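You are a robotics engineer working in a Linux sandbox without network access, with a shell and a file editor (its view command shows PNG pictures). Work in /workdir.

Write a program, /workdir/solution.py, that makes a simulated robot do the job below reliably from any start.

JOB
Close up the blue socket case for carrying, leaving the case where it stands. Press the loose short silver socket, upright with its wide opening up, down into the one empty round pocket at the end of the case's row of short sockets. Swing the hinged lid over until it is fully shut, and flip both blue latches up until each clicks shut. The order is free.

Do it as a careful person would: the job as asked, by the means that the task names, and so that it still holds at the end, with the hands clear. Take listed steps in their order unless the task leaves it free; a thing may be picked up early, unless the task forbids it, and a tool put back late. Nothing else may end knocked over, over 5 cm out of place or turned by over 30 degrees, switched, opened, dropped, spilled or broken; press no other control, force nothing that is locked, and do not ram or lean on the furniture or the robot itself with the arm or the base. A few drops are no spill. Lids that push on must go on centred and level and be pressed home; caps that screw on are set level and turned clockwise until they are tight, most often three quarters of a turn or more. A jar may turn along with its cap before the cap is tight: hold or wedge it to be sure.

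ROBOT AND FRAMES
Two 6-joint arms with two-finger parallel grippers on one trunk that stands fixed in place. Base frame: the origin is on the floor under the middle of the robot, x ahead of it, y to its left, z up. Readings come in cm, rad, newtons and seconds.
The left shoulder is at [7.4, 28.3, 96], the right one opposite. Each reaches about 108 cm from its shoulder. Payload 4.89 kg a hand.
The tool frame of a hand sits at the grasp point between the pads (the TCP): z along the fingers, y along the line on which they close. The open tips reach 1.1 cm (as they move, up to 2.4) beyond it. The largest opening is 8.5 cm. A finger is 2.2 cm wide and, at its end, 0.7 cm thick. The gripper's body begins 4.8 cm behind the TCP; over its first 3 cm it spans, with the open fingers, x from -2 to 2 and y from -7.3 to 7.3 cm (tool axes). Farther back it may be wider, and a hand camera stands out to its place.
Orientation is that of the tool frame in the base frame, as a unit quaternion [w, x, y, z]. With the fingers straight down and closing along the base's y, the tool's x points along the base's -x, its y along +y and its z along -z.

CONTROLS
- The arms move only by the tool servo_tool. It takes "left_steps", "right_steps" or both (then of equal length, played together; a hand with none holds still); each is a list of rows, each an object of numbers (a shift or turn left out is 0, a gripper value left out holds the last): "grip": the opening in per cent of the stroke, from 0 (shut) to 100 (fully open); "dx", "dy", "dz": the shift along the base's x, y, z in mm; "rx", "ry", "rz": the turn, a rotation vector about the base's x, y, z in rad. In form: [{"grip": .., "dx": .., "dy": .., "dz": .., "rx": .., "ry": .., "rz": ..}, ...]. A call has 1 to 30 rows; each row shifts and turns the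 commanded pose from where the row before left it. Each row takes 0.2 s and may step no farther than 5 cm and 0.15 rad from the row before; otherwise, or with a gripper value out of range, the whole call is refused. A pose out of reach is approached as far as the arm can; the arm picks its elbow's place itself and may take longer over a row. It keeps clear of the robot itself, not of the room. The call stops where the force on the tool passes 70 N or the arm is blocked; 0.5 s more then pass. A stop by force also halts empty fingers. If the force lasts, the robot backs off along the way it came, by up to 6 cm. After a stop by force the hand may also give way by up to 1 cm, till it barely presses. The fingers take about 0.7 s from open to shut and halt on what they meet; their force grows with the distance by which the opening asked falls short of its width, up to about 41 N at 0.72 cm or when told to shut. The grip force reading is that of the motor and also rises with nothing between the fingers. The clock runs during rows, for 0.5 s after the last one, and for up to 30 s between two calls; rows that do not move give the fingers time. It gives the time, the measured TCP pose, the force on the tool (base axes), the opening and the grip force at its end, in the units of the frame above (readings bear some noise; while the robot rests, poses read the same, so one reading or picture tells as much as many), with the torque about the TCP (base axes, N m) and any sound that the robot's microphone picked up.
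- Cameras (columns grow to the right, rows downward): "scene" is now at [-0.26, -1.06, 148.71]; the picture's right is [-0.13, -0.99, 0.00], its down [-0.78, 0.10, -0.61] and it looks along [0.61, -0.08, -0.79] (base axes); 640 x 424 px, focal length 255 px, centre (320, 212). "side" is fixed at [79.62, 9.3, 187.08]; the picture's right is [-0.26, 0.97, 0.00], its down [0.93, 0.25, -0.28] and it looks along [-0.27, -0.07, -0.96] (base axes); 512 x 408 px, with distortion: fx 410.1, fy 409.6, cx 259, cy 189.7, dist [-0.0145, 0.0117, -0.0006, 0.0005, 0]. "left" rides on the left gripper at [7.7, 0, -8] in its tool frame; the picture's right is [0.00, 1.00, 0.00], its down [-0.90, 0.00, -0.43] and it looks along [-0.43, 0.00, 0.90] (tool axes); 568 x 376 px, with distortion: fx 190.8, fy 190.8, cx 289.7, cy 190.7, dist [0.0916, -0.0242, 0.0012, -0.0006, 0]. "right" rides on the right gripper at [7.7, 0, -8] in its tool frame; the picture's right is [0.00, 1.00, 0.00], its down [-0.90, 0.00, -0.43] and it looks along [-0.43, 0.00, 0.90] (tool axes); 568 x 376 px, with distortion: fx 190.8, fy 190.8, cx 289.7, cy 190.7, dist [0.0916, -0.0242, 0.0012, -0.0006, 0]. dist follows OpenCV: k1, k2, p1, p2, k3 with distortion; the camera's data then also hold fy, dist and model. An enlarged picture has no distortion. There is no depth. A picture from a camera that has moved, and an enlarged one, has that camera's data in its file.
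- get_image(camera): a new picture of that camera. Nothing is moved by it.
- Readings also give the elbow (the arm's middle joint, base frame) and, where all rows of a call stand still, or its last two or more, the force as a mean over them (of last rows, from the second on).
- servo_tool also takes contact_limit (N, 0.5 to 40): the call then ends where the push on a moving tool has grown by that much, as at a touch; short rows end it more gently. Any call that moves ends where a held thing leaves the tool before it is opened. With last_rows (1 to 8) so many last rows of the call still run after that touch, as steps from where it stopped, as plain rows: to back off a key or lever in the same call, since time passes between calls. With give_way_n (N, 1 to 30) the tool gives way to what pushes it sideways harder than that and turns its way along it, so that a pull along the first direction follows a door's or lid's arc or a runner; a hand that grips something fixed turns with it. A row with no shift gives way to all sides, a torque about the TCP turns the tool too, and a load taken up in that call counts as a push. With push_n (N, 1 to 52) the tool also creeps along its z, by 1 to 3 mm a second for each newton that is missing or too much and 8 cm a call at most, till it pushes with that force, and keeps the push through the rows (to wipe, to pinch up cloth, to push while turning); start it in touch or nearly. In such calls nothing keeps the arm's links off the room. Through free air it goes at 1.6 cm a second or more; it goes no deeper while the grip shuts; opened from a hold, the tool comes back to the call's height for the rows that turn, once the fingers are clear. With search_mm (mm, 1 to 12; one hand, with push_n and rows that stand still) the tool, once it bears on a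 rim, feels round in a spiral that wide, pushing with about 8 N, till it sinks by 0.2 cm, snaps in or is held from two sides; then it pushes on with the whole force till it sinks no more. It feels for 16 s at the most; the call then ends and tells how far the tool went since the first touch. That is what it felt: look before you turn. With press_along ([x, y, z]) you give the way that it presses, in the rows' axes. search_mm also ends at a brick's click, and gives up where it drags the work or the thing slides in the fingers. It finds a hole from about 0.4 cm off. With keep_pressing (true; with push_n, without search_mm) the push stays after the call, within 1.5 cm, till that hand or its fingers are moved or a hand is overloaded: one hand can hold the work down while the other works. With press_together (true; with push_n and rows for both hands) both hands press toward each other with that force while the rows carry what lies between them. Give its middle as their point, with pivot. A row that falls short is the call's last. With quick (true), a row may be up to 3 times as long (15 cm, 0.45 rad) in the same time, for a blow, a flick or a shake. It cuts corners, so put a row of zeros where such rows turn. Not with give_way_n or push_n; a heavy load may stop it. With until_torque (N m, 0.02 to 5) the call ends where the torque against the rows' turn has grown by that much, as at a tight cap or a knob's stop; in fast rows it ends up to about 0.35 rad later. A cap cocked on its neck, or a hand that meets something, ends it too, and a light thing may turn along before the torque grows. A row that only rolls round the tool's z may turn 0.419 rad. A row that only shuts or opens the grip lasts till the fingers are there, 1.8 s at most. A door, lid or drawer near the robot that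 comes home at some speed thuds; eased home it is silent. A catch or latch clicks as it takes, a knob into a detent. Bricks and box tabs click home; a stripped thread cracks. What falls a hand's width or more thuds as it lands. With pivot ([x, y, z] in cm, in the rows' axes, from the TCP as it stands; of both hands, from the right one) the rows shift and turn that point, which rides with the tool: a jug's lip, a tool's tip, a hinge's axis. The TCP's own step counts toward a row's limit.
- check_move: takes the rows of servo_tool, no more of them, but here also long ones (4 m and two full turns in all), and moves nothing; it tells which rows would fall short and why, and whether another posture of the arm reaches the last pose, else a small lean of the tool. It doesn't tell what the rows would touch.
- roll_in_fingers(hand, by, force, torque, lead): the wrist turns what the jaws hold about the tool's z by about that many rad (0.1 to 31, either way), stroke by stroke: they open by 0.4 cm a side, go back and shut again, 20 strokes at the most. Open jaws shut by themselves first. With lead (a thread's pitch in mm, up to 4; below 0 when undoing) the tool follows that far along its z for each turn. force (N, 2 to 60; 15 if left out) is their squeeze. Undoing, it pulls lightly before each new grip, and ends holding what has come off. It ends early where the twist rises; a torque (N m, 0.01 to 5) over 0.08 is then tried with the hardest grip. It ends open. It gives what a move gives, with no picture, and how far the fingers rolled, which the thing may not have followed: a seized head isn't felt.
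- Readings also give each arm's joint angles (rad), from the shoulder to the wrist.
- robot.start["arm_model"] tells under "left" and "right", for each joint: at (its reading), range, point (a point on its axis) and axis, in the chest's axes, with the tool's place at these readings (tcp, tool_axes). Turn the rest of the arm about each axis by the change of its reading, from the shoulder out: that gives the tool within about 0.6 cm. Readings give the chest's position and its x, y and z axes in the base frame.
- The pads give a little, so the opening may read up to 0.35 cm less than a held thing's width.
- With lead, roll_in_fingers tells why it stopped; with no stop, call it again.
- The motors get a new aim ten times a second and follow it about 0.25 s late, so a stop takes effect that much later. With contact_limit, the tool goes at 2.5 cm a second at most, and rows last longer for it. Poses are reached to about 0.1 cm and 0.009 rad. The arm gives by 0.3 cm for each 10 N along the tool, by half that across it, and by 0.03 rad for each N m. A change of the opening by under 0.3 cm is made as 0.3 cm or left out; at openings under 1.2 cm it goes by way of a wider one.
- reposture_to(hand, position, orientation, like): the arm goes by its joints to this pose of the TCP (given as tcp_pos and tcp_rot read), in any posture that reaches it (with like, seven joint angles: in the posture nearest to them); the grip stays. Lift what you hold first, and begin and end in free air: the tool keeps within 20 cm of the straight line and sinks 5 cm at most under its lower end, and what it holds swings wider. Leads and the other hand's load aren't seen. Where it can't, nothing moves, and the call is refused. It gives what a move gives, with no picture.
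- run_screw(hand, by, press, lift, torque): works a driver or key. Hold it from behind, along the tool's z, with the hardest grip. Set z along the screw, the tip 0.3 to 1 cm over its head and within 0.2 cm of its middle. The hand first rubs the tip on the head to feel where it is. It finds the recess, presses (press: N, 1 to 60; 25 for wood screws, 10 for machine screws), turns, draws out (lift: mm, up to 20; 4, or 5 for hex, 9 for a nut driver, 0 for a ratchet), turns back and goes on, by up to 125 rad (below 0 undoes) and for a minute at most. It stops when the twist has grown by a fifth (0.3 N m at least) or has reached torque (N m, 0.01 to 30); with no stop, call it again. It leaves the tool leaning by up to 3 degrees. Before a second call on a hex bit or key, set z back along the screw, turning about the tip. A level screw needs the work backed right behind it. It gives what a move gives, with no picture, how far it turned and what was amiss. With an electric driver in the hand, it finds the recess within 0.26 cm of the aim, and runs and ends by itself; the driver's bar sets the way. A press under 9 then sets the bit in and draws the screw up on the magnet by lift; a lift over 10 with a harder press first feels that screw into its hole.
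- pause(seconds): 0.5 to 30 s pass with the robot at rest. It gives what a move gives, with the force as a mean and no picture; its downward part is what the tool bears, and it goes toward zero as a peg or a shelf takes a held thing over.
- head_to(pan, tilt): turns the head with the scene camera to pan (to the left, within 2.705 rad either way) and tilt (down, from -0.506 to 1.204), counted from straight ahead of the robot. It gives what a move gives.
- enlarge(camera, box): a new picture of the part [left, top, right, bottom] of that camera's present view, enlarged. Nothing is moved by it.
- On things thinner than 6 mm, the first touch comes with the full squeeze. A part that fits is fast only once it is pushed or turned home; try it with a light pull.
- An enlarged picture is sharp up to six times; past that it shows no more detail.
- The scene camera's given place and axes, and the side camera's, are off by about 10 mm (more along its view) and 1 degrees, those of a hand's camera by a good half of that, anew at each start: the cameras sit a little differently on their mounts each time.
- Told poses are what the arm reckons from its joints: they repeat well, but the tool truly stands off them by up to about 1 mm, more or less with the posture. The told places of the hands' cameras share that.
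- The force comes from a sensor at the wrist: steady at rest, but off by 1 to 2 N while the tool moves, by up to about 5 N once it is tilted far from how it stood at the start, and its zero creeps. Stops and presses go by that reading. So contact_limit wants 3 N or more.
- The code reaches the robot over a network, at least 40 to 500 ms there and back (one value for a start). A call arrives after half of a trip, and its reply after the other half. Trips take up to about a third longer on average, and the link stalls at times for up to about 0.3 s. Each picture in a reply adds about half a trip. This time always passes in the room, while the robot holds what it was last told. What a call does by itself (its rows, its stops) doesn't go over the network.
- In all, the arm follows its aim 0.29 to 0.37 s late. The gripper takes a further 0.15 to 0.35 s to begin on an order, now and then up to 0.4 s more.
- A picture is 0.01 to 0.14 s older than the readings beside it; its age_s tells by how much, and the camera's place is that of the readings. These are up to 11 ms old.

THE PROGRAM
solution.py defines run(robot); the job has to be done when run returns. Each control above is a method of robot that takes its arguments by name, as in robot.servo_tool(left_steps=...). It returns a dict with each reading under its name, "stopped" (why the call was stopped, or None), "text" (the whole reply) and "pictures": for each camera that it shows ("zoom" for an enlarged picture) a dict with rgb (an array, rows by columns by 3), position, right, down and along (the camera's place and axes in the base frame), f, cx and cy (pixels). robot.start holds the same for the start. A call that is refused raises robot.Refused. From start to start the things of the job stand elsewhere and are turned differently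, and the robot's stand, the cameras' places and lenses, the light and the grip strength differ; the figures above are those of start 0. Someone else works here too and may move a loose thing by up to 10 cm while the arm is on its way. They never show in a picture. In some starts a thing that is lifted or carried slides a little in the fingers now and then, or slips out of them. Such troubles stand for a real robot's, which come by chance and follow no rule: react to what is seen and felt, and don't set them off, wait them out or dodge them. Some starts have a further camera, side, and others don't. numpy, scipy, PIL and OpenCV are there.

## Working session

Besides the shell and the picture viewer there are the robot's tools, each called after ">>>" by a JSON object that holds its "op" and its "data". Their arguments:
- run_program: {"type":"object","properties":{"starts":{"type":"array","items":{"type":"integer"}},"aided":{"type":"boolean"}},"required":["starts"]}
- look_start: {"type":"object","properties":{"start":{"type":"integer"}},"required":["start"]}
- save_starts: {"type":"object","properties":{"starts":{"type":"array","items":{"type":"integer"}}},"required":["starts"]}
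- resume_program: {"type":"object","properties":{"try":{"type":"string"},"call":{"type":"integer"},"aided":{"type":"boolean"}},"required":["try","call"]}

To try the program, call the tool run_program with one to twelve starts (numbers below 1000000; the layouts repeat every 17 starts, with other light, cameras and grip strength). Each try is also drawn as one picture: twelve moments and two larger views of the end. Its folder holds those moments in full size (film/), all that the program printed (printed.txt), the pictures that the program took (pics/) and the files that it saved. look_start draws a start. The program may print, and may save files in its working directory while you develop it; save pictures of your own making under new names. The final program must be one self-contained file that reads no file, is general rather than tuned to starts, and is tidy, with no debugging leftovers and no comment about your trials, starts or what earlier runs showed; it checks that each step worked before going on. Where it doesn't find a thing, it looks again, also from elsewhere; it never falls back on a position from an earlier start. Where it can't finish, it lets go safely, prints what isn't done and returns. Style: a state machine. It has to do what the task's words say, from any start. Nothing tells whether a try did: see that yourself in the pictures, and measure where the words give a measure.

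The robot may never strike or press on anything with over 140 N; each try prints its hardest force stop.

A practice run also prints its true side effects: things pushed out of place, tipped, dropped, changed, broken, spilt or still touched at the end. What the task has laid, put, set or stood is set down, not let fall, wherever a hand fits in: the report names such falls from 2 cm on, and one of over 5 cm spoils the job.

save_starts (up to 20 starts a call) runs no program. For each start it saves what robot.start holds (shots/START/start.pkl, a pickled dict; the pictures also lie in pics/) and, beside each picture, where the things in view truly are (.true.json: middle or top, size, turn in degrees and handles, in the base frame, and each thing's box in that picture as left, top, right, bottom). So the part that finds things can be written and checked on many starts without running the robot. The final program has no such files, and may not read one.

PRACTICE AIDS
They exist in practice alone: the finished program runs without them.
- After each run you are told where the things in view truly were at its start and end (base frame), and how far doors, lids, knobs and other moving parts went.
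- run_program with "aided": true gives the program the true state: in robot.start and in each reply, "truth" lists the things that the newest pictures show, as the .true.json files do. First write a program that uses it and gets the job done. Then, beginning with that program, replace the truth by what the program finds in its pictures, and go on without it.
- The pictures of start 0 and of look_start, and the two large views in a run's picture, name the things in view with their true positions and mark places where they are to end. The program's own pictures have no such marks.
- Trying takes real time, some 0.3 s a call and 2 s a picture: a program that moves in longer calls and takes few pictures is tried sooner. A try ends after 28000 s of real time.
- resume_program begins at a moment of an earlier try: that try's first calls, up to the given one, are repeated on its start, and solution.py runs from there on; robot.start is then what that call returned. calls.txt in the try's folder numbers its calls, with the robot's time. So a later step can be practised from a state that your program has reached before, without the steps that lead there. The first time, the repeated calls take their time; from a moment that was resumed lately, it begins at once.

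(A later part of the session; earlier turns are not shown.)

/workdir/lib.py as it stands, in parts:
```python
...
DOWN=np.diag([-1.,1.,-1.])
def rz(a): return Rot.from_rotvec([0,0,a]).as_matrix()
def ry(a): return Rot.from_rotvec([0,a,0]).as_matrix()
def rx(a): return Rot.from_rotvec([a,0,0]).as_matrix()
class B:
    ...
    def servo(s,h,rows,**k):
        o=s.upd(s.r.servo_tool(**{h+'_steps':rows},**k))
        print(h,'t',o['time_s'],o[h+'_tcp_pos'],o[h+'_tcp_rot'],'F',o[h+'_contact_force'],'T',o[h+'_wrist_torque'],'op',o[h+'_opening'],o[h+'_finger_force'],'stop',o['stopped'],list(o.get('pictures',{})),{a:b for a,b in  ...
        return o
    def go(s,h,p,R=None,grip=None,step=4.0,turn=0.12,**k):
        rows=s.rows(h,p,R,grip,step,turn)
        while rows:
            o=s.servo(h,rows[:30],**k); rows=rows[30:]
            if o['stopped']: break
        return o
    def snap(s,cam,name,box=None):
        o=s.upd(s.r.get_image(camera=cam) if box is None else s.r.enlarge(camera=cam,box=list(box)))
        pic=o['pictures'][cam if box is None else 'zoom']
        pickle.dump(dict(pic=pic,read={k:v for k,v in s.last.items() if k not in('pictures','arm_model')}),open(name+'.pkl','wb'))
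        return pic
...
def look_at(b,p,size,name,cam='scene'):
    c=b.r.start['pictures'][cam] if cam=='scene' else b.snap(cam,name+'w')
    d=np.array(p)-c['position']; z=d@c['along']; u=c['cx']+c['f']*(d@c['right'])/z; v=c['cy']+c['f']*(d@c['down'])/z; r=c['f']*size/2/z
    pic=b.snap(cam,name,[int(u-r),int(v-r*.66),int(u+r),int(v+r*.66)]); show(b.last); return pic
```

```bash
cd /workdir; grep -v -e "latch'" -e "lid'" -e '>> stopped' runs/003_start0/printed.txt | cut -c1-150 | head -52; cat > pk.py <<'E'
import sys,pickle
from PIL import Image
out=sys.argv[1]; cols=int(sys.argv[2]); d=sys.argv[3]; ims=[Image.fromarray(pickle.load(open(f'{d}/{f}.pkl','rb'))['pic']['rgb']) for f in sys.argv[4:]]
w=max(i.width for i in ims); h=max(i.height for i in ims)
W=Image.new('RGB',(w*cols,h*((len(ims)+cols-1)//cols)))
for j,im in enumerate(ims): W.paste(im,((j%cols)*w,(j//cols)*h))
W.save(out)
E
python3 pk.py pics/a.png 2 runs/003_start0 g1 g2 s0 s1 g4 g5
```

```text
left t 3.5 [62.05, 29.93, 104.07] [0.174, 0.686, 0.685, -0.175] F [-0.1, 0.3, 0.3] T [0.0, -0.05, -0.02] op 8.51 0.0 stop None [] {}
right t 7.2 [65.66, -32.1, 83.97] [-0.002, 0.0, 1.0, 0.002] F [0.0, 0.1, -0.2] T [-0.03, 0.02, -0.02] op 0.0 32.8 stop None [] {}
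right t 8.1 [65.68, -32.22, 81.24] [0.002, 0.0, 1.0, -0.002] F [0.3, 0.1, 0.1] T [-0.01, 0.05, -0.01] op 0.0 33.0 stop None [] {}
right t 9.4 [65.71, -32.22, 81.22] [0.002, 0.0, 1.0, -0.001] F [0.1, -0.1, 0.3] T [0.03, 0.01, 0.0] op 0.0 33.2 stop None [] {}
right t 12.1 [65.72, -32.22, 80.38] [0.002, 0.0, 1.0, -0.001] F [0.0, -0.1, 0.7] T [0.03, 0.03, 0.01] op 0.0 33.1 stop stopped in row 11 (right hand):
right t 13.3 [65.72, -32.22, 80.38] [0.002, 0.0, 1.0, -0.001] F [-0.3, 0.1, 0.3] T [0.0, -0.01, 0.01] op 0.0 33.1 stop None [] {}
right t 14.9 [65.73, -32.2, 81.18] [-0.001, 0.0, 1.0, 0.0] F [0.0, 0.2, -0.1] T [-0.01, 0.0, -0.03] op 2.68 0.1 stop None [] {}
right t 16.1 [65.73, -32.2, 81.18] [-0.001, 0.0, 1.0, 0.0] F [0.1, 0.1, -0.2] T [-0.01, 0.01, -0.04] op 2.68 0.1 stop None [] {}
right t 19.2 [65.72, -32.2, 80.36] [-0.001, 0.0, 1.0, 0.0] F [0.3, 0.1, 0.2] T [-0.01, 0.04, 0.01] op 2.68 0.1 stop stopped in row 12 (right hand): th
right t 20.5 [65.72, -32.19, 80.36] [-0.001, 0.0, 1.0, 0.0] F [0.0, 0.4, 0.0] T [-0.05, 0.04, 0.02] op 2.68 0.0 stop None [] {}
right t 22.0 [65.7, -32.2, 81.22] [-0.001, 0.0, 1.0, 0.0] F [-0.1, 0.1, -0.6] T [-0.03, -0.01, -0.02] op 5.07 0.0 stop None [] {}
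right t 23.3 [65.7, -32.2, 81.22] [-0.001, 0.0, 1.0, 0.0] F [0.5, 0.1, -0.6] T [-0.02, 0.07, -0.02] op 5.07 0.0 stop None [] {}
right t 26.6 [65.72, -32.2, 80.07] [-0.001, 0.0, 1.0, 0.0] F [-0.2, -0.1, 0.4] T [0.01, 0.04, 0.0] op 5.07 0.1 stop stopped in row 14 (right hand): th
right t 27.9 [65.72, -32.2, 80.07] [-0.001, 0.0, 1.0, 0.0] F [0.2, 0.0, 0.0] T [0.0, 0.06, 0.0] op 5.07 0.0 stop None [] {}
right t 29.0 [65.64, -32.18, 85.96] [0.003, 0.0, 1.0, -0.001] F [-0.2, -0.4, -0.7] T [0.05, 0.0, -0.02] op 5.07 0.1 stop None [] {}
right t 30.3 [73.71, -32.23, 86.03] [-0.001, 0.0, 1.0, -0.001] F [-0.1, 0.3, 0.0] T [-0.03, -0.03, -0.02] op 5.07 0.1 stop None [] {}
right t 31.6 [73.75, -32.25, 81.87] [0.0, 0.0, 1.0, -0.001] F [-0.1, 0.0, -0.5] T [0.0, -0.01, -0.01] op 5.07 0.1 stop None [] {}
right t 33.7 [73.75, -32.24, 81.89] [0.0, 0.0, 1.0, -0.001] F [-0.1, 0.0, -0.3] T [0.04, -0.03, -0.01] op 2.72 40.6 stop None [] {}
right t 34.8 [73.75, -32.24, 81.89] [0.0, 0.0, 1.0, -0.001] F [-0.2, 0.0, 0.1] T [0.03, -0.03, -0.01] op 2.72 41.0 stop None [] {}
   T {'name': '19 mm socket', 'centre': [73.7, -32.3, 79.3], 'size': [2.7, 2.7, 2.6], 'yaw': -90.0, 'tilt': 0}
right t 36.5 [73.66, -32.14, 86.56] [0.001, 0.0, 1.0, 0.003] F [0.3, 0.2, -0.7] T [-0.02, 0.04, 0.01] op 2.72 40.9 stop None [] {}
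right t 39.6 [70.54, 2.45, 86.36] [0.0, 0.0, 1.0, 0.0] F [0.4, -0.4, -0.8] T [0.07, 0.06, 0.0] op 2.72 41.1 stop None [] {}
right t 40.5 [70.63, 2.31, 85.42] [0.0, 0.0, 1.0, 0.0] F [0.2, -0.2, -0.2] T [0.02, 0.03, -0.01] op 2.72 40.6 stop None [] {}
   T {'name': '19 mm socket', 'centre': [70.6, 2.3, 82.8], 'size': [2.7, 2.7, 2.6], 'yaw': -90.0, 'tilt': 0}
   T {'name': 'socket case', 'centre': [64.2, 13.1, 79.3], 'size': [26.6, 17.0, 2.6], 'yaw': -89.0, 'tilt': 0}
   T {'name': '19 mm socket', 'centre': [70.6, 2.3, 82.8], 'size': [2.7, 2.7, 2.6], 'yaw': -90.0, 'tilt': 0}
   T {'name': 'socket case', 'centre': [64.2, 13.1, 79.3], 'size': [26.6, 17.0, 2.6], 'yaw': -89.0, 'tilt': 0}
right t 41.8 [70.66, 2.29, 85.27] [0.0, 0.0, 1.0, 0.0] F [0.1, 0.1, -0.2] T [-0.02, 0.0, 0.01] op 2.72 40.8 stop None [] {}
right t 42.9 [70.63, 2.3, 85.06] [0.0, 0.0, 1.0, 0.0] F [0.2, -0.1, -0.2] T [0.02, 0.02, 0.0] op 2.72 40.5 stop None [] {}
right t 44.0 [70.64, 2.29, 84.85] [0.0, 0.0, 1.0, 0.0] F [0.3, 0.2, -0.5] T [-0.01, 0.05, 0.01] op 2.72 41.1 stop None [] {}
right t 45.1 [70.65, 2.3, 84.63] [0.0, 0.0, 1.0, 0.0] F [0.2, 0.4, -0.3] T [-0.06, 0.02, 0.0] op 2.72 41.2 stop None [] {}
right t 46.2 [70.67, 2.28, 84.4] [0.0, 0.0, 1.0, 0.0] F [-0.1, 0.2, -0.6] T [-0.03, -0.01, -0.01] op 2.72 40.8 stop None [] {}
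right t 47.3 [70.65, 2.29, 84.25] [0.0, 0.0, 1.0, 0.0] F [0.1, -0.3, -0.7] T [0.06, 0.02, -0.01] op 2.72 41.2 stop None [] {}
right t 48.4 [70.65, 2.3, 84.06] [0.0, 0.0, 1.0, 0.0] F [0.0, 0.2, -0.7] T [-0.03, 0.0, -0.02] op 2.72 41.0 stop None [] {}
right t 49.5 [70.63, 2.3, 83.85] [0.0, 0.0, 1.0, 0.0] F [0.4, 0.5, -0.7] T [-0.08, 0.08, -0.01] op 2.72 40.6 stop None [] {}
right t 50.6 [70.66, 2.3, 83.62] [0.0, 0.0, 1.0, 0.0] F [0.2, 0.5, -0.3] T [-0.06, 0.04, -0.01] op 2.72 40.6 stop None [] {}
   T {'name': '19 mm socket', 'centre': [70.6, 2.3, 81.0], 'size': [2.7, 2.7, 2.6], 'yaw': -90.0, 'tilt': 0}
   T {'name': 'socket case', 'centre': [64.2, 13.1, 79.3], 'size': [26.6, 17.0, 2.6], 'yaw': -89.0, 'tilt': 0}
   T {'name': '19 mm socket', 'centre': [70.6, 2.3, 81.0], 'size': [2.7, 2.7, 2.6], 'yaw': -90.0, 'tilt': 0}
   T {'name': 'socket case', 'centre': [64.2, 13.1, 79.3], 'size': [26.6, 17.0, 2.6], 'yaw': -89.0, 'tilt': 0}
right t 52.1 [70.66, 2.3, 83.63] [0.0, 0.0, 1.0, 0.0] F [0.0, 0.0, 0.4] T [0.01, 0.01, -0.01] op 3.84 0.0 stop None [] {}
   T {'name': '19 mm socket', 'centre': [70.6, 2.3, 79.9], 'size': [2.7, 2.7, 2.6], 'yaw': -90.0, 'tilt': 0}
   T {'name': 'socket case', 'centre': [64.2, 13.1, 79.3], 'size': [26.6, 17.0, 2.6], 'yaw': -89.0, 'tilt': 0}
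right t 53.4 [70.54, 2.4, 85.96] [0.0, 0.0, 1.0, 0.0] F [0.3, -0.2, -0.4] T [0.03, 0.06, -0.01] op 3.84 0.0 stop None [] {}
right t 54.7 [70.53, 2.41, 86.01] [0.0, 0.0, 1.0, 0.0] F [0.0, 0.0, -0.7] T [0.01, 0.0, -0.02] op 1.23 0.1 stop None [] {}
   T {'name': '19 mm socket', 'centre': [70.6, 2.3, 79.9], 'size': [2.7, 2.7, 2.6], 'yaw': -90.0, 'tilt': 0}
   T {'name': 'socket case', 'centre': [64.2, 13.1, 79.3], 'size': [26.6, 17.0, 2.6], 'yaw': -89.0, 'tilt': 0}
right t 58.2 [70.59, 2.4, 83.6] [0.0, 0.0, 1.0, 0.0] F [0.6, -0.5, 1.2] T [0.09, 0.1, 0.01] op 1.23 0.2 stop stopped in row 14 (right hand): the force
right t 59.3 [70.59, 2.4, 83.59] [0.001, 0.0, 1.0, 0.0] F [-0.5, -1.0, 4.4] T [0.08, 0.07, 0.0] op 1.23 0.0 stop None [] {}
right t 60.4 [70.59, 2.4, 83.59] [0.001, 0.0, 1.0, 0.0] F [-1.1, -1.5, 8.2] T [0.07, 0.12, 0.0] op 1.23 0.1 stop None [] {}
right t 61.5 [70.59, 2.4, 83.59] [0.001, 0.0, 1.0, 0.0] F [-2.0, -2.0, 11.7] T [0.04, 0.17, -0.01] op 1.23 0.1 stop None [] {}
right t 62.6 [70.6, 2.41, 83.58] [0.001, 0.0, 1.0, 0.0] F [-2.8, -2.4, 15.9] T [0.0, 0.2, 0.0] op 1.23 0.3 stop None [] {}
```

View /workdir/pics/a.png

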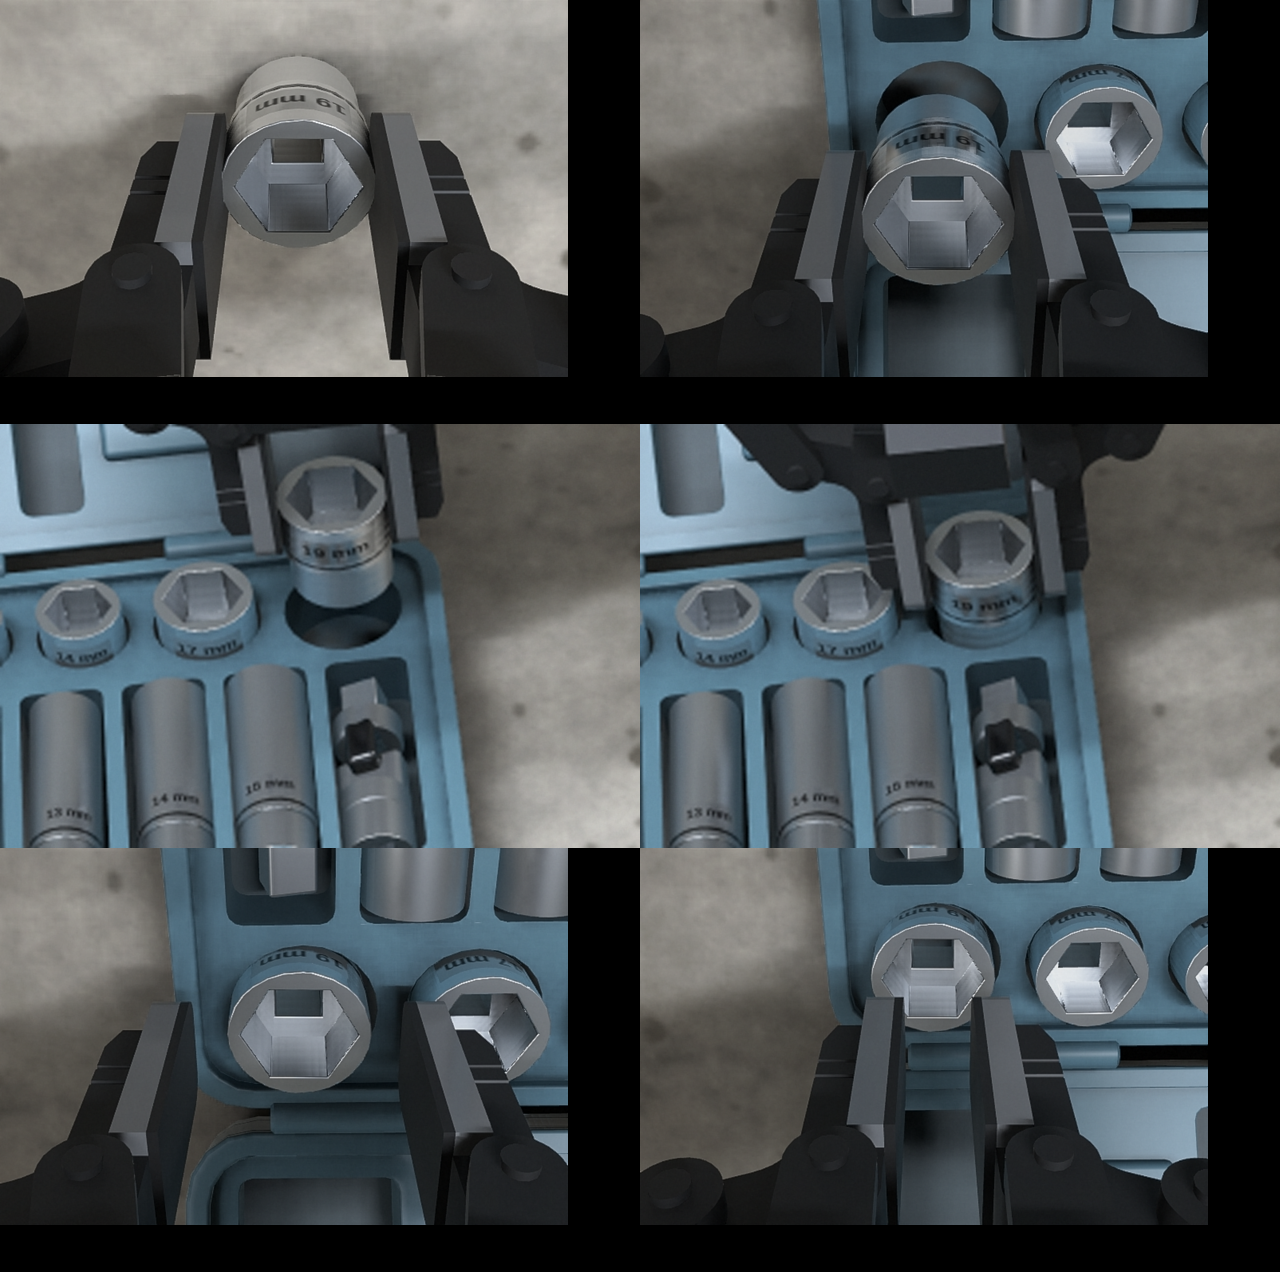

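```bash
cd /workdir; cat >> lib.py <<'E'
def path_rows(p0,R0,poses):
    rows=[]
    for p,R in poses:
        d=np.array(p)-p0; w=Rot.from_matrix(R@R0.T).as_rotvec()
        n=int(max(1,np.ceil(np.linalg.norm(d)/4.5),np.ceil(np.linalg.norm(w)/.14)))
        rows+=[dict(dx=d[0]*10/n,dy=d[1]*10/n,dz=d[2]*10/n,rx=w[0]/n,ry=w[1]/n,rz=w[2]/n)]*n
        p0,R0=np.array(p),R
    return rows
def ang(o): return {t['name'][:12]:t.get('now',(t.get('centre'),t.get('yaw'),t.get('tilt'))) for t in o['truth'] if 'case' in t['name']}
E
cat lib.py > solution.py; cat >> solution.py <<'E'
def run(robot):
    b=B(robot); h='right'
    H=np.array([72.9,0,80.8])
    def pose(th,y,n=3.3,r=13.5):
        t=np.radians(np.interp(th,[0,60,110,150],[60,45,25,20])); th=np.radians(th)
        R=rx(np.pi/2-t)@DOWN
        tip=H+r*np.array([-np.cos(th),0,np.sin(th)])+n*np.array([np.sin(th),0,np.cos(th)])+[0,y,0]
        return tip-2.38*R[:,2],R
    b.go(h,[70,-8,98],DOWN,grip=0)
    b.go('left',[60,38,104],rx(-0.5)@rz(-np.pi/2)@DOWN)
    p,R=pose(153,-3); b.go(h,p+[0,0,6],R); b.go(h,p,R)
    p,R=pose(153,2.5); b.go(h,p,R,contact_limit=5)
    look_at(b,[75,8,85],45,'l0')
    last=pose(153,2.5)
    for th in range(153,0,-15):
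        ps=[pose(th-k,2.5) for k in (3,6,9,12,15) if th-k>=3]
        if not ps: break
        o=b.servo(h,path_rows(*last,ps),contact_limit=12); last=ps[-1]
        o=robot.get_image(camera='side'); print(th-15,ang(o))
        if th in(123,63,18): look_at(b,[70,8,88],45,'l%d'%th)
    b.servo(h,[dict(dz=-2)]*15,contact_limit=4)
    o=robot.get_image(camera='side'); print(ang(o))
    b.servo(h,[dict(dz=-1)]*15,contact_limit=15)
    o=robot.get_image(camera='side'); print(ang(o))
    b.servo(h,[dict(dz=20)]*3)
    look_at(b,[64,12,83],40,'l1')
E
```

```text
(no output)
```

>>> {"op": "resume_program", "data": {"try": "003_start0", "call": 53, "aided": true}}

```text
start 0: the program crashed; ended at 78 s after 5 calls; force stops 0; side effects: none; picture: runs/004_start0/film.png
truly, at the start (base frame, cm): 19 mm socket middle [73.7, -32.2, 79.3], turned -90.0 degrees; 19 mm socket pocket top [70.6, 2.4, 78.6], turned -47.0 degrees; socket case lid middle [81.3, 13.2, 84.0], turned to 147.7 degrees (shut 0.0, open 181.0); left case latch middle [53.4, 22.0, 79.4], turned to 80.8 degrees (shut 0.0, open 85.0); right case latch middle [53.5, 4.0, 79.4], turned to 80.8 degrees (shut 0.0, open 85.0)
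truly, at the end (base frame, cm): 19 mm socket middle [70.6, 2.8, 79.9], turned -89.0 degrees; 19 mm socket pocket top [70.6, 2.9, 78.6], turned -46.0 degrees; socket case lid middle [81.1, 13.9, 83.8], turned to 148.7 degrees (shut 0.0, open 181.0); left case latch middle [52.9, 22.1, 79.4], turned to 80.8 degrees (shut 0.0, open 85.0); right case latch middle [53.5, 4.1, 79.4], turned to 80.8 degrees (shut 0.0, open 85.0); swarf chip middle [87.0, -5.7, 78.3], turned 0.0 degrees; swarf chip middle [87.1, -8.7, 78.3], turned -50.0 degrees; 17 mm socket middle [70.5, 6.2, 79.9], turned -88.0 degrees; soft-faced mallet middle [100.7, -4.9, 79.5], turned -131.0 degrees; 14 mm socket middle [70.4, 9.3, 79.9], turned -88.0 degrees; 13 mm socket middle [70.3, 12.1, 79.9], turned -88.0 degrees; universal joint middle [65.4, 2.4, 79.6], turned -88.0 degrees; 15 mm deep socket middle [65.4, 4.8, 79.8], turned -88.0 degrees; differential middle [88.5, 21.0, 81.7], turned -90.0 degrees; 12 mm socket middle [70.2, 14.8, 79.9], turned -88.0 degrees; 14 mm deep socket middle [65.3, 7.2, 79.7], turned -88.0 degrees
truly, parts that move: socket case lid turns from 0 (shut) to 181 (open) degrees: 147.7 at the start, 147.7 to 148.7 on the way, 148.7 at the end; left case latch turns from 0 (shut) to 85 (open) degrees: 80.8 at the start, 80.8 to 80.8 on the way, 80.8 at the end; right case latch turns from 0 (shut) to 85 (open) degrees: 80.8 at the start, 80.8 to 80.8 on the way, 80.8 at the end
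right t 70.3 [69.97, -8.07, 98.02] [0.001, -0.003, 1.0, 0.002] F [0.4, -0.1, -0.8] T [0.0, 0.06, 0.02] op 0.0 33.0 stop None [] {}
left t 71.5 [59.93, 38.05, 104.05] [0.176, 0.686, 0.684, -0.176] F [0.0, -0.6, 0.2] T [0.11, -0.02, -0.03] op 8.51 0.1 stop None [] {}
right t 74.5 [86.45, -5.25, 90.69] [-0.002, 0.002, 0.819, 0.574] F [1.2, -0.8, -0.4] T [0.0, -0.02, 0.08] op 0.0 32.4 stop None [] {}
right t 75.6 [86.4, -5.24, 84.89] [0.003, -0.001, 0.819, 0.574] F [1.2, -0.5, -0.2] T [-0.02, 0.01, 0.09] op 0.0 32.6 stop None [] {}
right t 78.3 [86.45, -1.31, 84.81] [0.0, 0.001, 0.819, 0.574] F [1.4, 0.6, -0.2] T [-0.08, 0.01, 0.1] op 0.0 32.7 stop stopped in row 2 (right hand): the force on the tool changed by as much as was asked; the commanded pose now lies on the row's line, as far along as the tool got [] {}
   >> stopped in row 2 (right hand): the force on the tool changed by as much as was asked; the commanded pose now lies on the row's line, as far along as the tool got
Traceback (most recent call last):
  File "solution.py", line 74, in run
    look_at(b,[75,8,85],45,'l0')
    ~~~~~~~^^^^^^^^^^^^^^^^^^^^^
  File "solution.py", line 50, in look_at
    c=b.r.start['pictures'][cam] if cam=='scene' else b.snap(cam,name+'w')
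      ~~~~~~~~~~~~~~~~~~~~~^^^^^
KeyError: 'scene'
```

```bash
cd /workdir; sed -i "s/c=b.r.start\['pictures'\]\[cam\] if cam=='scene' else b.snap(cam,name+'w')/c=b.snap(cam,name+'w')/" lib.py
cat lib.py > solution.py; cat >> solution.py <<'E'
def cam_pose(eye,target,up=(0,0,1)):
    a=np.array(target,float)-eye; a/=np.linalg.norm(a); r=np.cross(up,a); r/=np.linalg.norm(r); d=np.cross(a,r)
    C=np.array([r,d,a]).T; M=np.array([[0,1,0],[-.9025,0,-.4307],[-.4307,0,.9025]]).T
    R=C@M.T; return np.array(eye)-R@[7.7,0,-8],R
def run(robot):
    b=B(robot); h='right'
    b.go(h,[70,-16,98],DOWN,grip=100)
    R=rx(1.1)@DOWN
    b.go(h,[82,-14,86],R); b.snap(h,'v0'); look_at(b,[76,0,84],30,'v1',h)
    print([t for t in b.last['truth'] if t['name'] not in ('swarf chip',) and 'mm' not in t['name']])
    b.go(h,[70,-16,98],DOWN,grip=100)
    h='left'; R=rx(-1.1)@DOWN
    b.go(h,[70,44,98],DOWN,grip=100)
    b.go(h,[84,40,87],R); b.snap(h,'v2'); look_at(b,[80,26,84],30,'v3',h)
    print([t for t in b.last['truth'] if t['name'] not in ('swarf chip',) and 'mm' not in t['name']])
    look_at(b,[85,15,84],45,'v4','side')
    look_at(b,[75,15,84],55,'v5','scene')
E
```

```text
(no output)
```

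>>> {"op": "resume_program", "data": {"try": "003_start0", "call": 53, "aided": true}}

```text
start 0: the program ran to its end; ended at 84 s after 15 calls; force stops 0; side effects: none; picture: runs/005_start0/film.png
truly, at the start (base frame, cm): 19 mm socket middle [73.7, -32.2, 79.3], turned -90.0 degrees; 19 mm socket pocket top [70.6, 2.4, 78.6], turned -47.0 degrees; socket case lid middle [81.3, 13.2, 84.0], turned to 147.7 degrees (shut 0.0, open 181.0); left case latch middle [53.4, 22.0, 79.4], turned to 80.8 degrees (shut 0.0, open 85.0); right case latch middle [53.5, 4.0, 79.4], turned to 80.8 degrees (shut 0.0, open 85.0)
truly, at the end (base frame, cm): 19 mm socket middle [70.6, 2.4, 79.9], turned -90.0 degrees; 19 mm socket pocket top [70.7, 2.4, 78.6], turned -47.0 degrees; socket case lid middle [81.3, 13.2, 84.0], turned to 147.7 degrees (shut 0.0, open 181.0); left case latch middle [53.4, 22.0, 79.4], turned to 80.8 degrees (shut 0.0, open 85.0); right case latch middle [53.6, 4.0, 79.4], turned to 80.8 degrees (shut 0.0, open 85.0); wire brush middle [88.5, 54.0, 80.0], turned -86.0 degrees; differential middle [88.5, 21.0, 81.7], turned -90.0 degrees; 8 mm socket middle [70.4, 24.5, 79.9], turned -89.0 degrees; long shift fork middle [107.1, 37.6, 80.7], turned -4.0 degrees; 9 mm socket middle [70.4, 22.0, 79.9], turned -89.0 degrees; 8 mm deep socket middle [65.4, 24.2, 79.7], turned -89.0 degrees; 10 mm socket middle [70.4, 19.5, 79.9], turned -89.0 degrees; universal joint middle [65.5, 2.1, 79.6], turned -89.0 degrees; swarf chip middle [87.2, -11.5, 78.3], turned -42.0 degrees; inspection plate middle [99.5, 60.0, 78.3], turned -90.0 degrees; swarf chip middle [87.1, -8.7, 78.3], turned -50.0 degrees
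truly, parts that move: socket case lid turns from 0 (shut) to 181 (open) degrees: 147.7 at the start, 147.7 to 147.7 on the way, 147.7 at the end; left case latch turns from 0 (shut) to 85 (open) degrees: 80.8 at the start, 80.8 to 80.8 on the way, 80.8 at the end; right case latch turns from 0 (shut) to 85 (open) degrees: 80.8 at the start, 80.8 to 80.8 on the way, 80.8 at the end
 0}
   T {'name': 'socket case lid', 'centre': [81.3, 13.2, 84.0], 'pivot': [72.9, 13.2, 80.8], 'now': 147.7}
   T {'name': 'left case latch', 'centre': [53.4, 22.0, 79.4], 'pivot': [55.2, 22.0, 79.2], 'now': 80.8}
   T {'name': 'right case latch', 'centre': [53.6, 4.0, 79.4], 'pivot': [55.4, 4.0, 79.2], 'now': 80.8}
[{'name': 'socket case lid', 'centre': [81.3, 13.2, 84.0], 'handles': [[87.9, 13.4, 88.4]], 'moves': 'turns', 'axis': [-0.01, 1.0, 0.0], 'pivot': [72.9, 13.2, 80.8], 'now': 147.7, 'shut_open': [0.0, 181.0]}, {'name': 'left case latch', 'centre': [53.4, 22.0, 79.4], 'handles': [[52.2, 22.0, 79.5]], 'moves': 'turns', 'axis': [0.01, -1.0, 0.0], 'pivot': [55.2, 22.0, 79.2], 'now': 80.8, 'shut_open': [0.0, 85.0]}, {'name': 'right case latch', 'centre': [53.6, 4.0, 79.4], 'handles': [[52.4, 4.0, 79.5]], 'moves': 'turns', 'axis': [0.01, -1.0, 0.0], 'pivot': [55.4, 4.0, 79.2], 'now': 80.8, 'shut_open': [0.0, 85.0]}, {'name': 'wire brush', 'centre': [88.5, 54.0, 80.0], 'size': [26.6, 3.0, 4.0], 'yaw': -86.0, 'tilt': 0, 'foot_top_z': [78.0, 82.0], 'handles': [[88.0, 61.6, 81.3]]}, {'name': 'differential', 'centre': [88.5, 21.0, 81.7], 'size': [10.2, 10.2, 7.5], 'yaw': -90.0, 'tilt': 0, 'foot_top_z': [78.0, 85.5]}, {'name': 'long shift fork', 'centre': [107.1, 37.6, 80.7], 'size': [9.8, 9.2, 17.0], 'yaw': -4.0, 'tilt': 94, 'foot_top_z': [73.8, 87.7]}, {'name': 'universal joint', 'centre': [65.5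, 2.1, 79.6], 'size': [1.8, 1.8, 5.6], 'yaw': -89.0, 'tilt': 90, 'foot_top_z': [78.6, 80.7]}, {'name': 'inspection plate', 'centre': [99.5, 60.0, 78.3], 'size': [14.0, 9.0, 0.6], 'yaw': -90.0, 'tilt': 0, 'foot_top_z': [78.0, 78.6]}]
   T {'name': '19 mm socket', 'centre': [70.6, 2.4, 79.9], 'size': [2.7, 2.7, 2.6], 'yaw': -90.0, 'tilt': 0}
   T {'name': 'socket case lid', 'centre': [81.3, 13.2, 84.0], 'pivot': [72.9, 13.2, 80.8], 'now': 147.7}
   T {'name': 'left case latch', 'centre': [53.4, 22.0, 79.4], 'pivot': [55.2, 22.0, 79.2], 'now': 80.8}
   T {'name': 'right case latch', 'centre': [53.6, 4.0, 79.4], 'pivot': [55.4, 4.0, 79.2], 'now': 80.8}
   T {'name': '19 mm socket', 'centre': [70.6, 2.4, 79.9], 'size': [2.7, 2.7, 2.6], 'yaw': -90.0, 'tilt': 0}
   T {'name': 'socket case lid', 'centre': [81.3, 13.2, 84.0], 'pivot': [72.9, 13.2, 80.8], 'now': 147.7}
   T {'name': 'left case latch', 'centre': [53.4, 22.0, 79.4], 'pivot': [55.2, 22.0, 79.2], 'now': 80.8}
   T {'name': 'right case latch', 'centre': [53.6, 4.0, 79.4], 'pivot': [55.4, 4.0, 79.2], 'now': 80.8}
```

```bash
cd /workdir; python3 pk.py pics/a.png 2 runs/005_start0 v0 v1 v2 v3 v4 v5
```

```text
(no output)
```

View /workdir/pics/a.png

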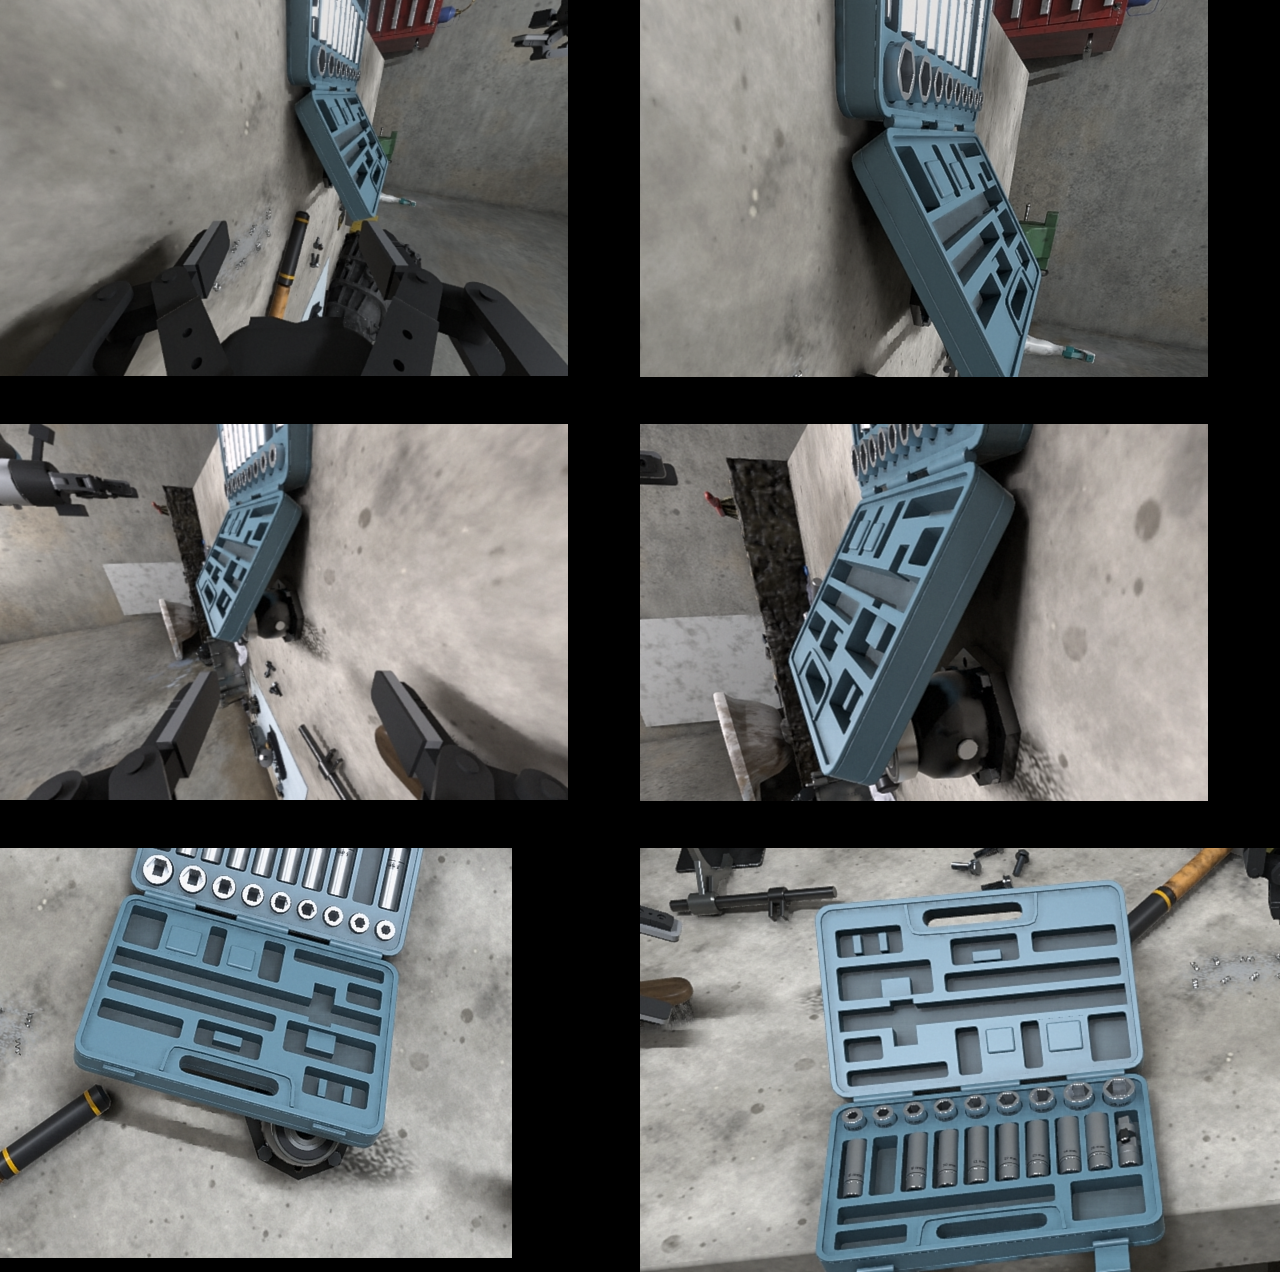

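```bash
cd /workdir; cat lib.py > solution.py; cat >> solution.py <<'E'
def run(robot):
    b=B(robot); h='right'
    H=np.array([72.9,0,80.8])
    def pose(th,y,n=4.5,r=14):
        t=np.radians(np.interp(th,[0,60,110,150],[60,45,25,15])); th=np.radians(th)
        R=rx(np.pi/2-t)@DOWN
        tip=H+r*np.array([-np.cos(th),0,np.sin(th)])+n*np.array([np.sin(th),0,np.cos(th)])+[0,y,0]
        return tip-2.38*R[:,2],R
    b.go(h,[70,-8,98],DOWN,grip=0)
    b.go('left',[60,38,104],rx(-0.5)@rz(-np.pi/2)@DOWN)
    p,R=pose(152,-3); b.go(h,p+[0,0,6],R); b.go(h,p,R)
    p,R=pose(152,2.0); b.go(h,p,R,contact_limit=4)
    last=pose(152,2.0)
    for th in range(152,0,-10):
        ps=[pose(th-k,2.0) for k in (2.5,5,7.5,10) if th-k>=1]
        if not ps: break
        o=b.servo(h,path_rows(*last,ps)+[{}]*2,contact_limit=12); last=ps[-1]
        o=robot.get_image(camera='side'); print(th-10,ang(o))
        if ang(o).get('socket case ',99)==0: break
    b.servo(h,[dict(dz=20)]*3)
    look_at(b,[64,12,83],40,'l1')
E
sed -i "s/t\['name'\]\[:12\]/t['name'][-5:]+t['name'][0]/" solution.py lib.py; sed -i "s/'socket case ',99)==0/'e lids',99)<3/" solution.py
```

```text
(no output)
```

>>> {"op": "resume_program", "data": {"try": "003_start0", "call": 53, "aided": true}}

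```text
start 0: the program ran to its end; ended at 98 s after 24 calls; force stops 0; side effects: none; picture: runs/006_start0/film.png
truly, at the start (base frame, cm): 19 mm socket middle [73.7, -32.2, 79.3], turned -90.0 degrees; 19 mm socket pocket top [70.6, 2.4, 78.6], turned -47.0 degrees; socket case lid middle [81.3, 13.2, 84.0], turned to 147.7 degrees (shut 0.0, open 181.0); left case latch middle [53.4, 22.0, 79.4], turned to 80.8 degrees (shut 0.0, open 85.0); right case latch middle [53.5, 4.0, 79.4], turned to 80.8 degrees (shut 0.0, open 85.0)
truly, at the end (base frame, cm): 19 mm socket middle [70.6, 2.4, 79.9], turned -90.0 degrees; 19 mm socket pocket top [70.6, 2.4, 78.6], turned -47.0 degrees; socket case lid middle [64.2, 13.0, 82.6], turned to -0.0 degrees (shut 0.0, open 181.0); left case latch middle [53.4, 22.0, 79.4], turned to 81.0 degrees (shut 0.0, open 85.0); right case latch middle [53.6, 4.0, 79.4], turned to 80.9 degrees (shut 0.0, open 85.0); 17 mm socket middle [70.6, 5.8, 79.9], turned -89.0 degrees; universal joint middle [65.4, 2.1, 79.6], turned -89.0 degrees; 15 mm deep socket middle [65.5, 4.5, 79.8], turned -89.0 degrees; 14 mm socket middle [70.6, 8.9, 79.9], turned -89.0 degrees; 14 mm deep socket middle [65.4, 6.8, 79.7], turned -89.0 degrees; 13 mm socket middle [70.5, 11.7, 79.9], turned -89.0 degrees; 13 mm deep socket middle [65.5, 9.5, 79.6], turned -91.0 degrees; 12 mm deep socket middle [65.5, 11.8, 79.7], turned -90.0 degrees; 12 mm socket middle [70.5, 14.4, 79.9], turned -89.0 degrees; 11 mm deep socket middle [65.4, 14.3, 79.7], turned -89.0 degrees; 8 mm deep socket middle [65.4, 24.2, 79.7], turned -89.0 degrees
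truly, parts that move: socket case lid turns from 0 (shut) to 181 (open) degrees: 147.7 at the start, -0 to 147.7 on the way, -0 at the end; left case latch turns from 0 (shut) to 85 (open) degrees: 80.8 at the start, 80.8 to 81 on the way, 81 at the end; right case latch turns from 0 (shut) to 85 (open) degrees: 80.8 at the start, 80.8 to 80.9 on the way, 80.9 at the end
51 0.0 stop None [] {}
right t 74.4 [87.35, -5.2, 90.02] [0.003, -0.003, 0.795, 0.607] F [0.7, 0.2, 0.0] T [-0.08, -0.04, 0.01] op 0.0 32.7 stop None [] {}
right t 75.5 [87.4, -5.34, 84.04] [0.001, 0.001, 0.791, 0.612] F [1.4, -0.9, 0.6] T [-0.12, -0.02, 0.12] op 0.0 32.2 stop None [] {}
right t 78.2 [87.37, -0.32, 84.0] [0.0, 0.001, 0.795, 0.607] F [1.2, -0.2, 0.2] T [-0.1, -0.04, 0.09] op 0.0 32.8 stop None [] {}
right t 80.4 [86.71, -0.31, 86.49] [0.0, 0.002, 0.805, 0.594] F [2.4, -1.3, -2.5] T [0.03, 0.01, 0.2] op 0.0 32.4 stop None [] {}
142 {'e lids': 140.9, 'latchl': 80.9, 'latchr': 80.8}
right t 82.7 [85.6, -0.28, 88.97] [0.0, 0.004, 0.818, 0.575] F [3.5, -0.9, -1.0] T [0.0, 0.05, 0.18] op 0.0 32.9 stop None [] {}
132 {'e lids': 130.9, 'latchl': 80.9, 'latchr': 80.9}
right t 85.0 [84.14, -0.25, 91.15] [0.0, 0.001, 0.83, 0.558] F [3.0, 0.2, -0.2] T [-0.09, 0.07, 0.15] op 0.0 32.8 stop None [] {}
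122 {'e lids': 121.5, 'latchl': 80.9, 'latchr': 80.9}
right t 87.2 [82.36, -0.15, 93.09] [0.002, 0.002, 0.842, 0.54] F [2.5, -0.6, -0.4] T [-0.05, 0.04, 0.15] op 0.0 32.2 stop None [] {}
112 {'e lids': 112.0, 'latchl': 80.9, 'latchr': 80.9}
right t 89.5 [80.25, -0.06, 94.6] [0.0, 0.004, 0.858, 0.513] F [2.0, 0.1, -0.8] T [0.01, 0.05, 0.12] op 0.0 32.2 stop None [] {}
102 {'e lids': 102.6, 'latchl': 80.9, 'latchr': 80.9}
right t 91.9 [77.9, -0.01, 95.85] [-0.001, 0.003, 0.876, 0.483] F [2.1, -0.2, 0.0] T [-0.05, 0.08, 0.15] op 0.0 32.5 stop None [] {}
92 {'e lids': 93.4, 'latchl': 80.9, 'latchr': 80.9}
right t 94.2 [75.41, 0.05, 96.71] [0.0, 0.004, 0.893, 0.45] F [1.9, -0.1, 0.0] T [-0.03, 0.11, 0.14] op 0.0 32.8 stop None [] {}
82 {'e lids': 83.7, 'latchl': 80.9, 'latchr': 80.9}
right t 96.5 [72.87, 0.14, 97.07] [0.0, 0.002, 0.908, 0.419] F [1.3, 0.3, -0.2] T [-0.04, 0.1, 0.1] op 0.0 32.5 stop None [] {}
   >> heard: thud
72 {'e lids': -0.0, 'latchl': 81.0, 'latchr': 80.9, ' cases': ([64.2, 13.1, 79.3], -89.0, 0)}
right t 97.9 [72.84, 0.15, 103.02] [0.0, 0.002, 0.908, 0.419] F [1.7, 0.2, -0.2] T [-0.02, 0.13, 0.12] op 0.0 32.6 stop None [] {}
   T {'name': '19 mm socket', 'centre': [70.6, 2.4, 79.9], 'size': [2.7, 2.7, 2.6], 'yaw': -90.0, 'tilt': 0}
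   T {'name': 'socket case lid', 'centre': [64.2, 13.0, 82.6], 'pivot': [72.9, 13.2, 80.8], 'now': -0.0}
   T {'name': 'left case latch', 'centre': [53.4, 22.0, 79.4], 'pivot': [55.2, 22.0, 79.2], 'now': 81.0}
   T {'name': 'right case latch', 'centre': [53.6, 4.0, 79.4], 'pivot': [55.4, 4.0, 79.2], 'now': 80.9}
```

```bash
cd /workdir; cut -c1-170 runs/006_start0/printed.txt | head -40
```

```text
right t 70.3 [70.01, -8.06, 98.03] [0.0, 0.0, 1.0, 0.004] F [0.4, -0.1, -0.9] T [0.0, 0.06, 0.01] op 0.0 32.6 stop None [] {}
left t 71.5 [59.94, 38.03, 104.07] [0.176, 0.685, 0.684, -0.176] F [-0.1, -0.6, 0.2] T [0.11, -0.02, -0.03] op 8.51 0.0 stop None [] {}
right t 74.4 [87.35, -5.2, 90.02] [0.003, -0.003, 0.795, 0.607] F [0.7, 0.2, 0.0] T [-0.08, -0.04, 0.01] op 0.0 32.7 stop None [] {}
right t 75.5 [87.4, -5.34, 84.04] [0.001, 0.001, 0.791, 0.612] F [1.4, -0.9, 0.6] T [-0.12, -0.02, 0.12] op 0.0 32.2 stop None [] {}
right t 78.2 [87.37, -0.32, 84.0] [0.0, 0.001, 0.795, 0.607] F [1.2, -0.2, 0.2] T [-0.1, -0.04, 0.09] op 0.0 32.8 stop None [] {}
right t 80.4 [86.71, -0.31, 86.49] [0.0, 0.002, 0.805, 0.594] F [2.4, -1.3, -2.5] T [0.03, 0.01, 0.2] op 0.0 32.4 stop None [] {}
142 {'e lids': 140.9, 'latchl': 80.9, 'latchr': 80.8}
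right t 82.7 [85.6, -0.28, 88.97] [0.0, 0.004, 0.818, 0.575] F [3.5, -0.9, -1.0] T [0.0, 0.05, 0.18] op 0.0 32.9 stop None [] {}
132 {'e lids': 130.9, 'latchl': 80.9, 'latchr': 80.9}
right t 85.0 [84.14, -0.25, 91.15] [0.0, 0.001, 0.83, 0.558] F [3.0, 0.2, -0.2] T [-0.09, 0.07, 0.15] op 0.0 32.8 stop None [] {}
122 {'e lids': 121.5, 'latchl': 80.9, 'latchr': 80.9}
right t 87.2 [82.36, -0.15, 93.09] [0.002, 0.002, 0.842, 0.54] F [2.5, -0.6, -0.4] T [-0.05, 0.04, 0.15] op 0.0 32.2 stop None [] {}
112 {'e lids': 112.0, 'latchl': 80.9, 'latchr': 80.9}
right t 89.5 [80.25, -0.06, 94.6] [0.0, 0.004, 0.858, 0.513] F [2.0, 0.1, -0.8] T [0.01, 0.05, 0.12] op 0.0 32.2 stop None [] {}
102 {'e lids': 102.6, 'latchl': 80.9, 'latchr': 80.9}
right t 91.9 [77.9, -0.01, 95.85] [-0.001, 0.003, 0.876, 0.483] F [2.1, -0.2, 0.0] T [-0.05, 0.08, 0.15] op 0.0 32.5 stop None [] {}
92 {'e lids': 93.4, 'latchl': 80.9, 'latchr': 80.9}
right t 94.2 [75.41, 0.05, 96.71] [0.0, 0.004, 0.893, 0.45] F [1.9, -0.1, 0.0] T [-0.03, 0.11, 0.14] op 0.0 32.8 stop None [] {}
82 {'e lids': 83.7, 'latchl': 80.9, 'latchr': 80.9}
right t 96.5 [72.87, 0.14, 97.07] [0.0, 0.002, 0.908, 0.419] F [1.3, 0.3, -0.2] T [-0.04, 0.1, 0.1] op 0.0 32.5 stop None [] {}
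   >> heard: thud
72 {'e lids': -0.0, 'latchl': 81.0, 'latchr': 80.9, ' cases': ([64.2, 13.1, 79.3], -89.0, 0)}
right t 97.9 [72.84, 0.15, 103.02] [0.0, 0.002, 0.908, 0.419] F [1.7, 0.2, -0.2] T [-0.02, 0.13, 0.12] op 0.0 32.6 stop None [] {}
   T {'name': '19 mm socket', 'centre': [70.6, 2.4, 79.9], 'size': [2.7, 2.7, 2.6], 'yaw': -90.0, 'tilt': 0}
   T {'name': 'socket case lid', 'centre': [64.2, 13.0, 82.6], 'pivot': [72.9, 13.2, 80.8], 'now': -0.0}
   T {'name': 'left case latch', 'centre': [53.4, 22.0, 79.4], 'pivot': [55.2, 22.0, 79.2], 'now': 81.0}
   T {'name': 'right case latch', 'centre': [53.6, 4.0, 79.4], 'pivot': [55.4, 4.0, 79.2], 'now': 80.9}
```

```bash
cd /workdir; tail -3 runs/006_start0/calls.txt; cat lib.py > solution.py; cat >> solution.py <<'E'
def run(robot):
    b=B(robot)
    b.go('left',[48,26,100],ry(-0.5)@DOWN,grip=0)
    b.go('right',[66,10,90],rx(0.3)@DOWN,grip=0)
    b.servo('right',[dict(dz=-2)]*20,contact_limit=4)
    b.servo('right',[{}]*3,push_n=20,press_along=[0,0,-1],keep_pressing=True)
    h='left'; R=ry(-np.radians(50))@DOWN
    def pose(piv,a,r=2.5):
        a=np.radians(a); E=piv+r*np.array([-np.sin(a),0,np.cos(a)])
        return E-2.38*R[:,2]+1.1*R[:,0],R
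    for k,piv in enumerate((np.array([55.2,22,79.2]),np.array([55.4,4,79.2]))):
        p,_=pose(piv,130,3.3)
        b.go(h,p+[-4,0,6],R); b.go(h,p+[-4,0,0],R); look_at(b,piv+[0,0,2],12,'k%d0'%k,h); b.go(h,p,R)
        ps=[pose(piv,a) for a in range(110,29,-10)]
        b.servo(h,path_rows(*b.pose(h),ps),contact_limit=8)
        print(ang(robot.get_image(camera='left')))
        for i in range(12):
            o=b.servo(h,[dict(dx=1)]*2)
            print(o['right_contact_force'])
            if abs(o['left_contact_force'][0])>22: break
            if 'click' in o['text']: break
        print(ang(robot.get_image(camera='left')))
        b.servo(h,[dict(dx=-20)]*2); look_at(b,piv+[0,0,2],12,'k%d1'%k,h)
    b.servo('right',[dict(dz=20)]*3)
    look_at(b,[58,13,82],36,'k3','scene')
    b.go('left',[44,13,88],R); b.snap('left','k4')
E
```

```text
75 97.9 s servo_tool
76 98.0 s get_image
77 98.1 s enlarge
```

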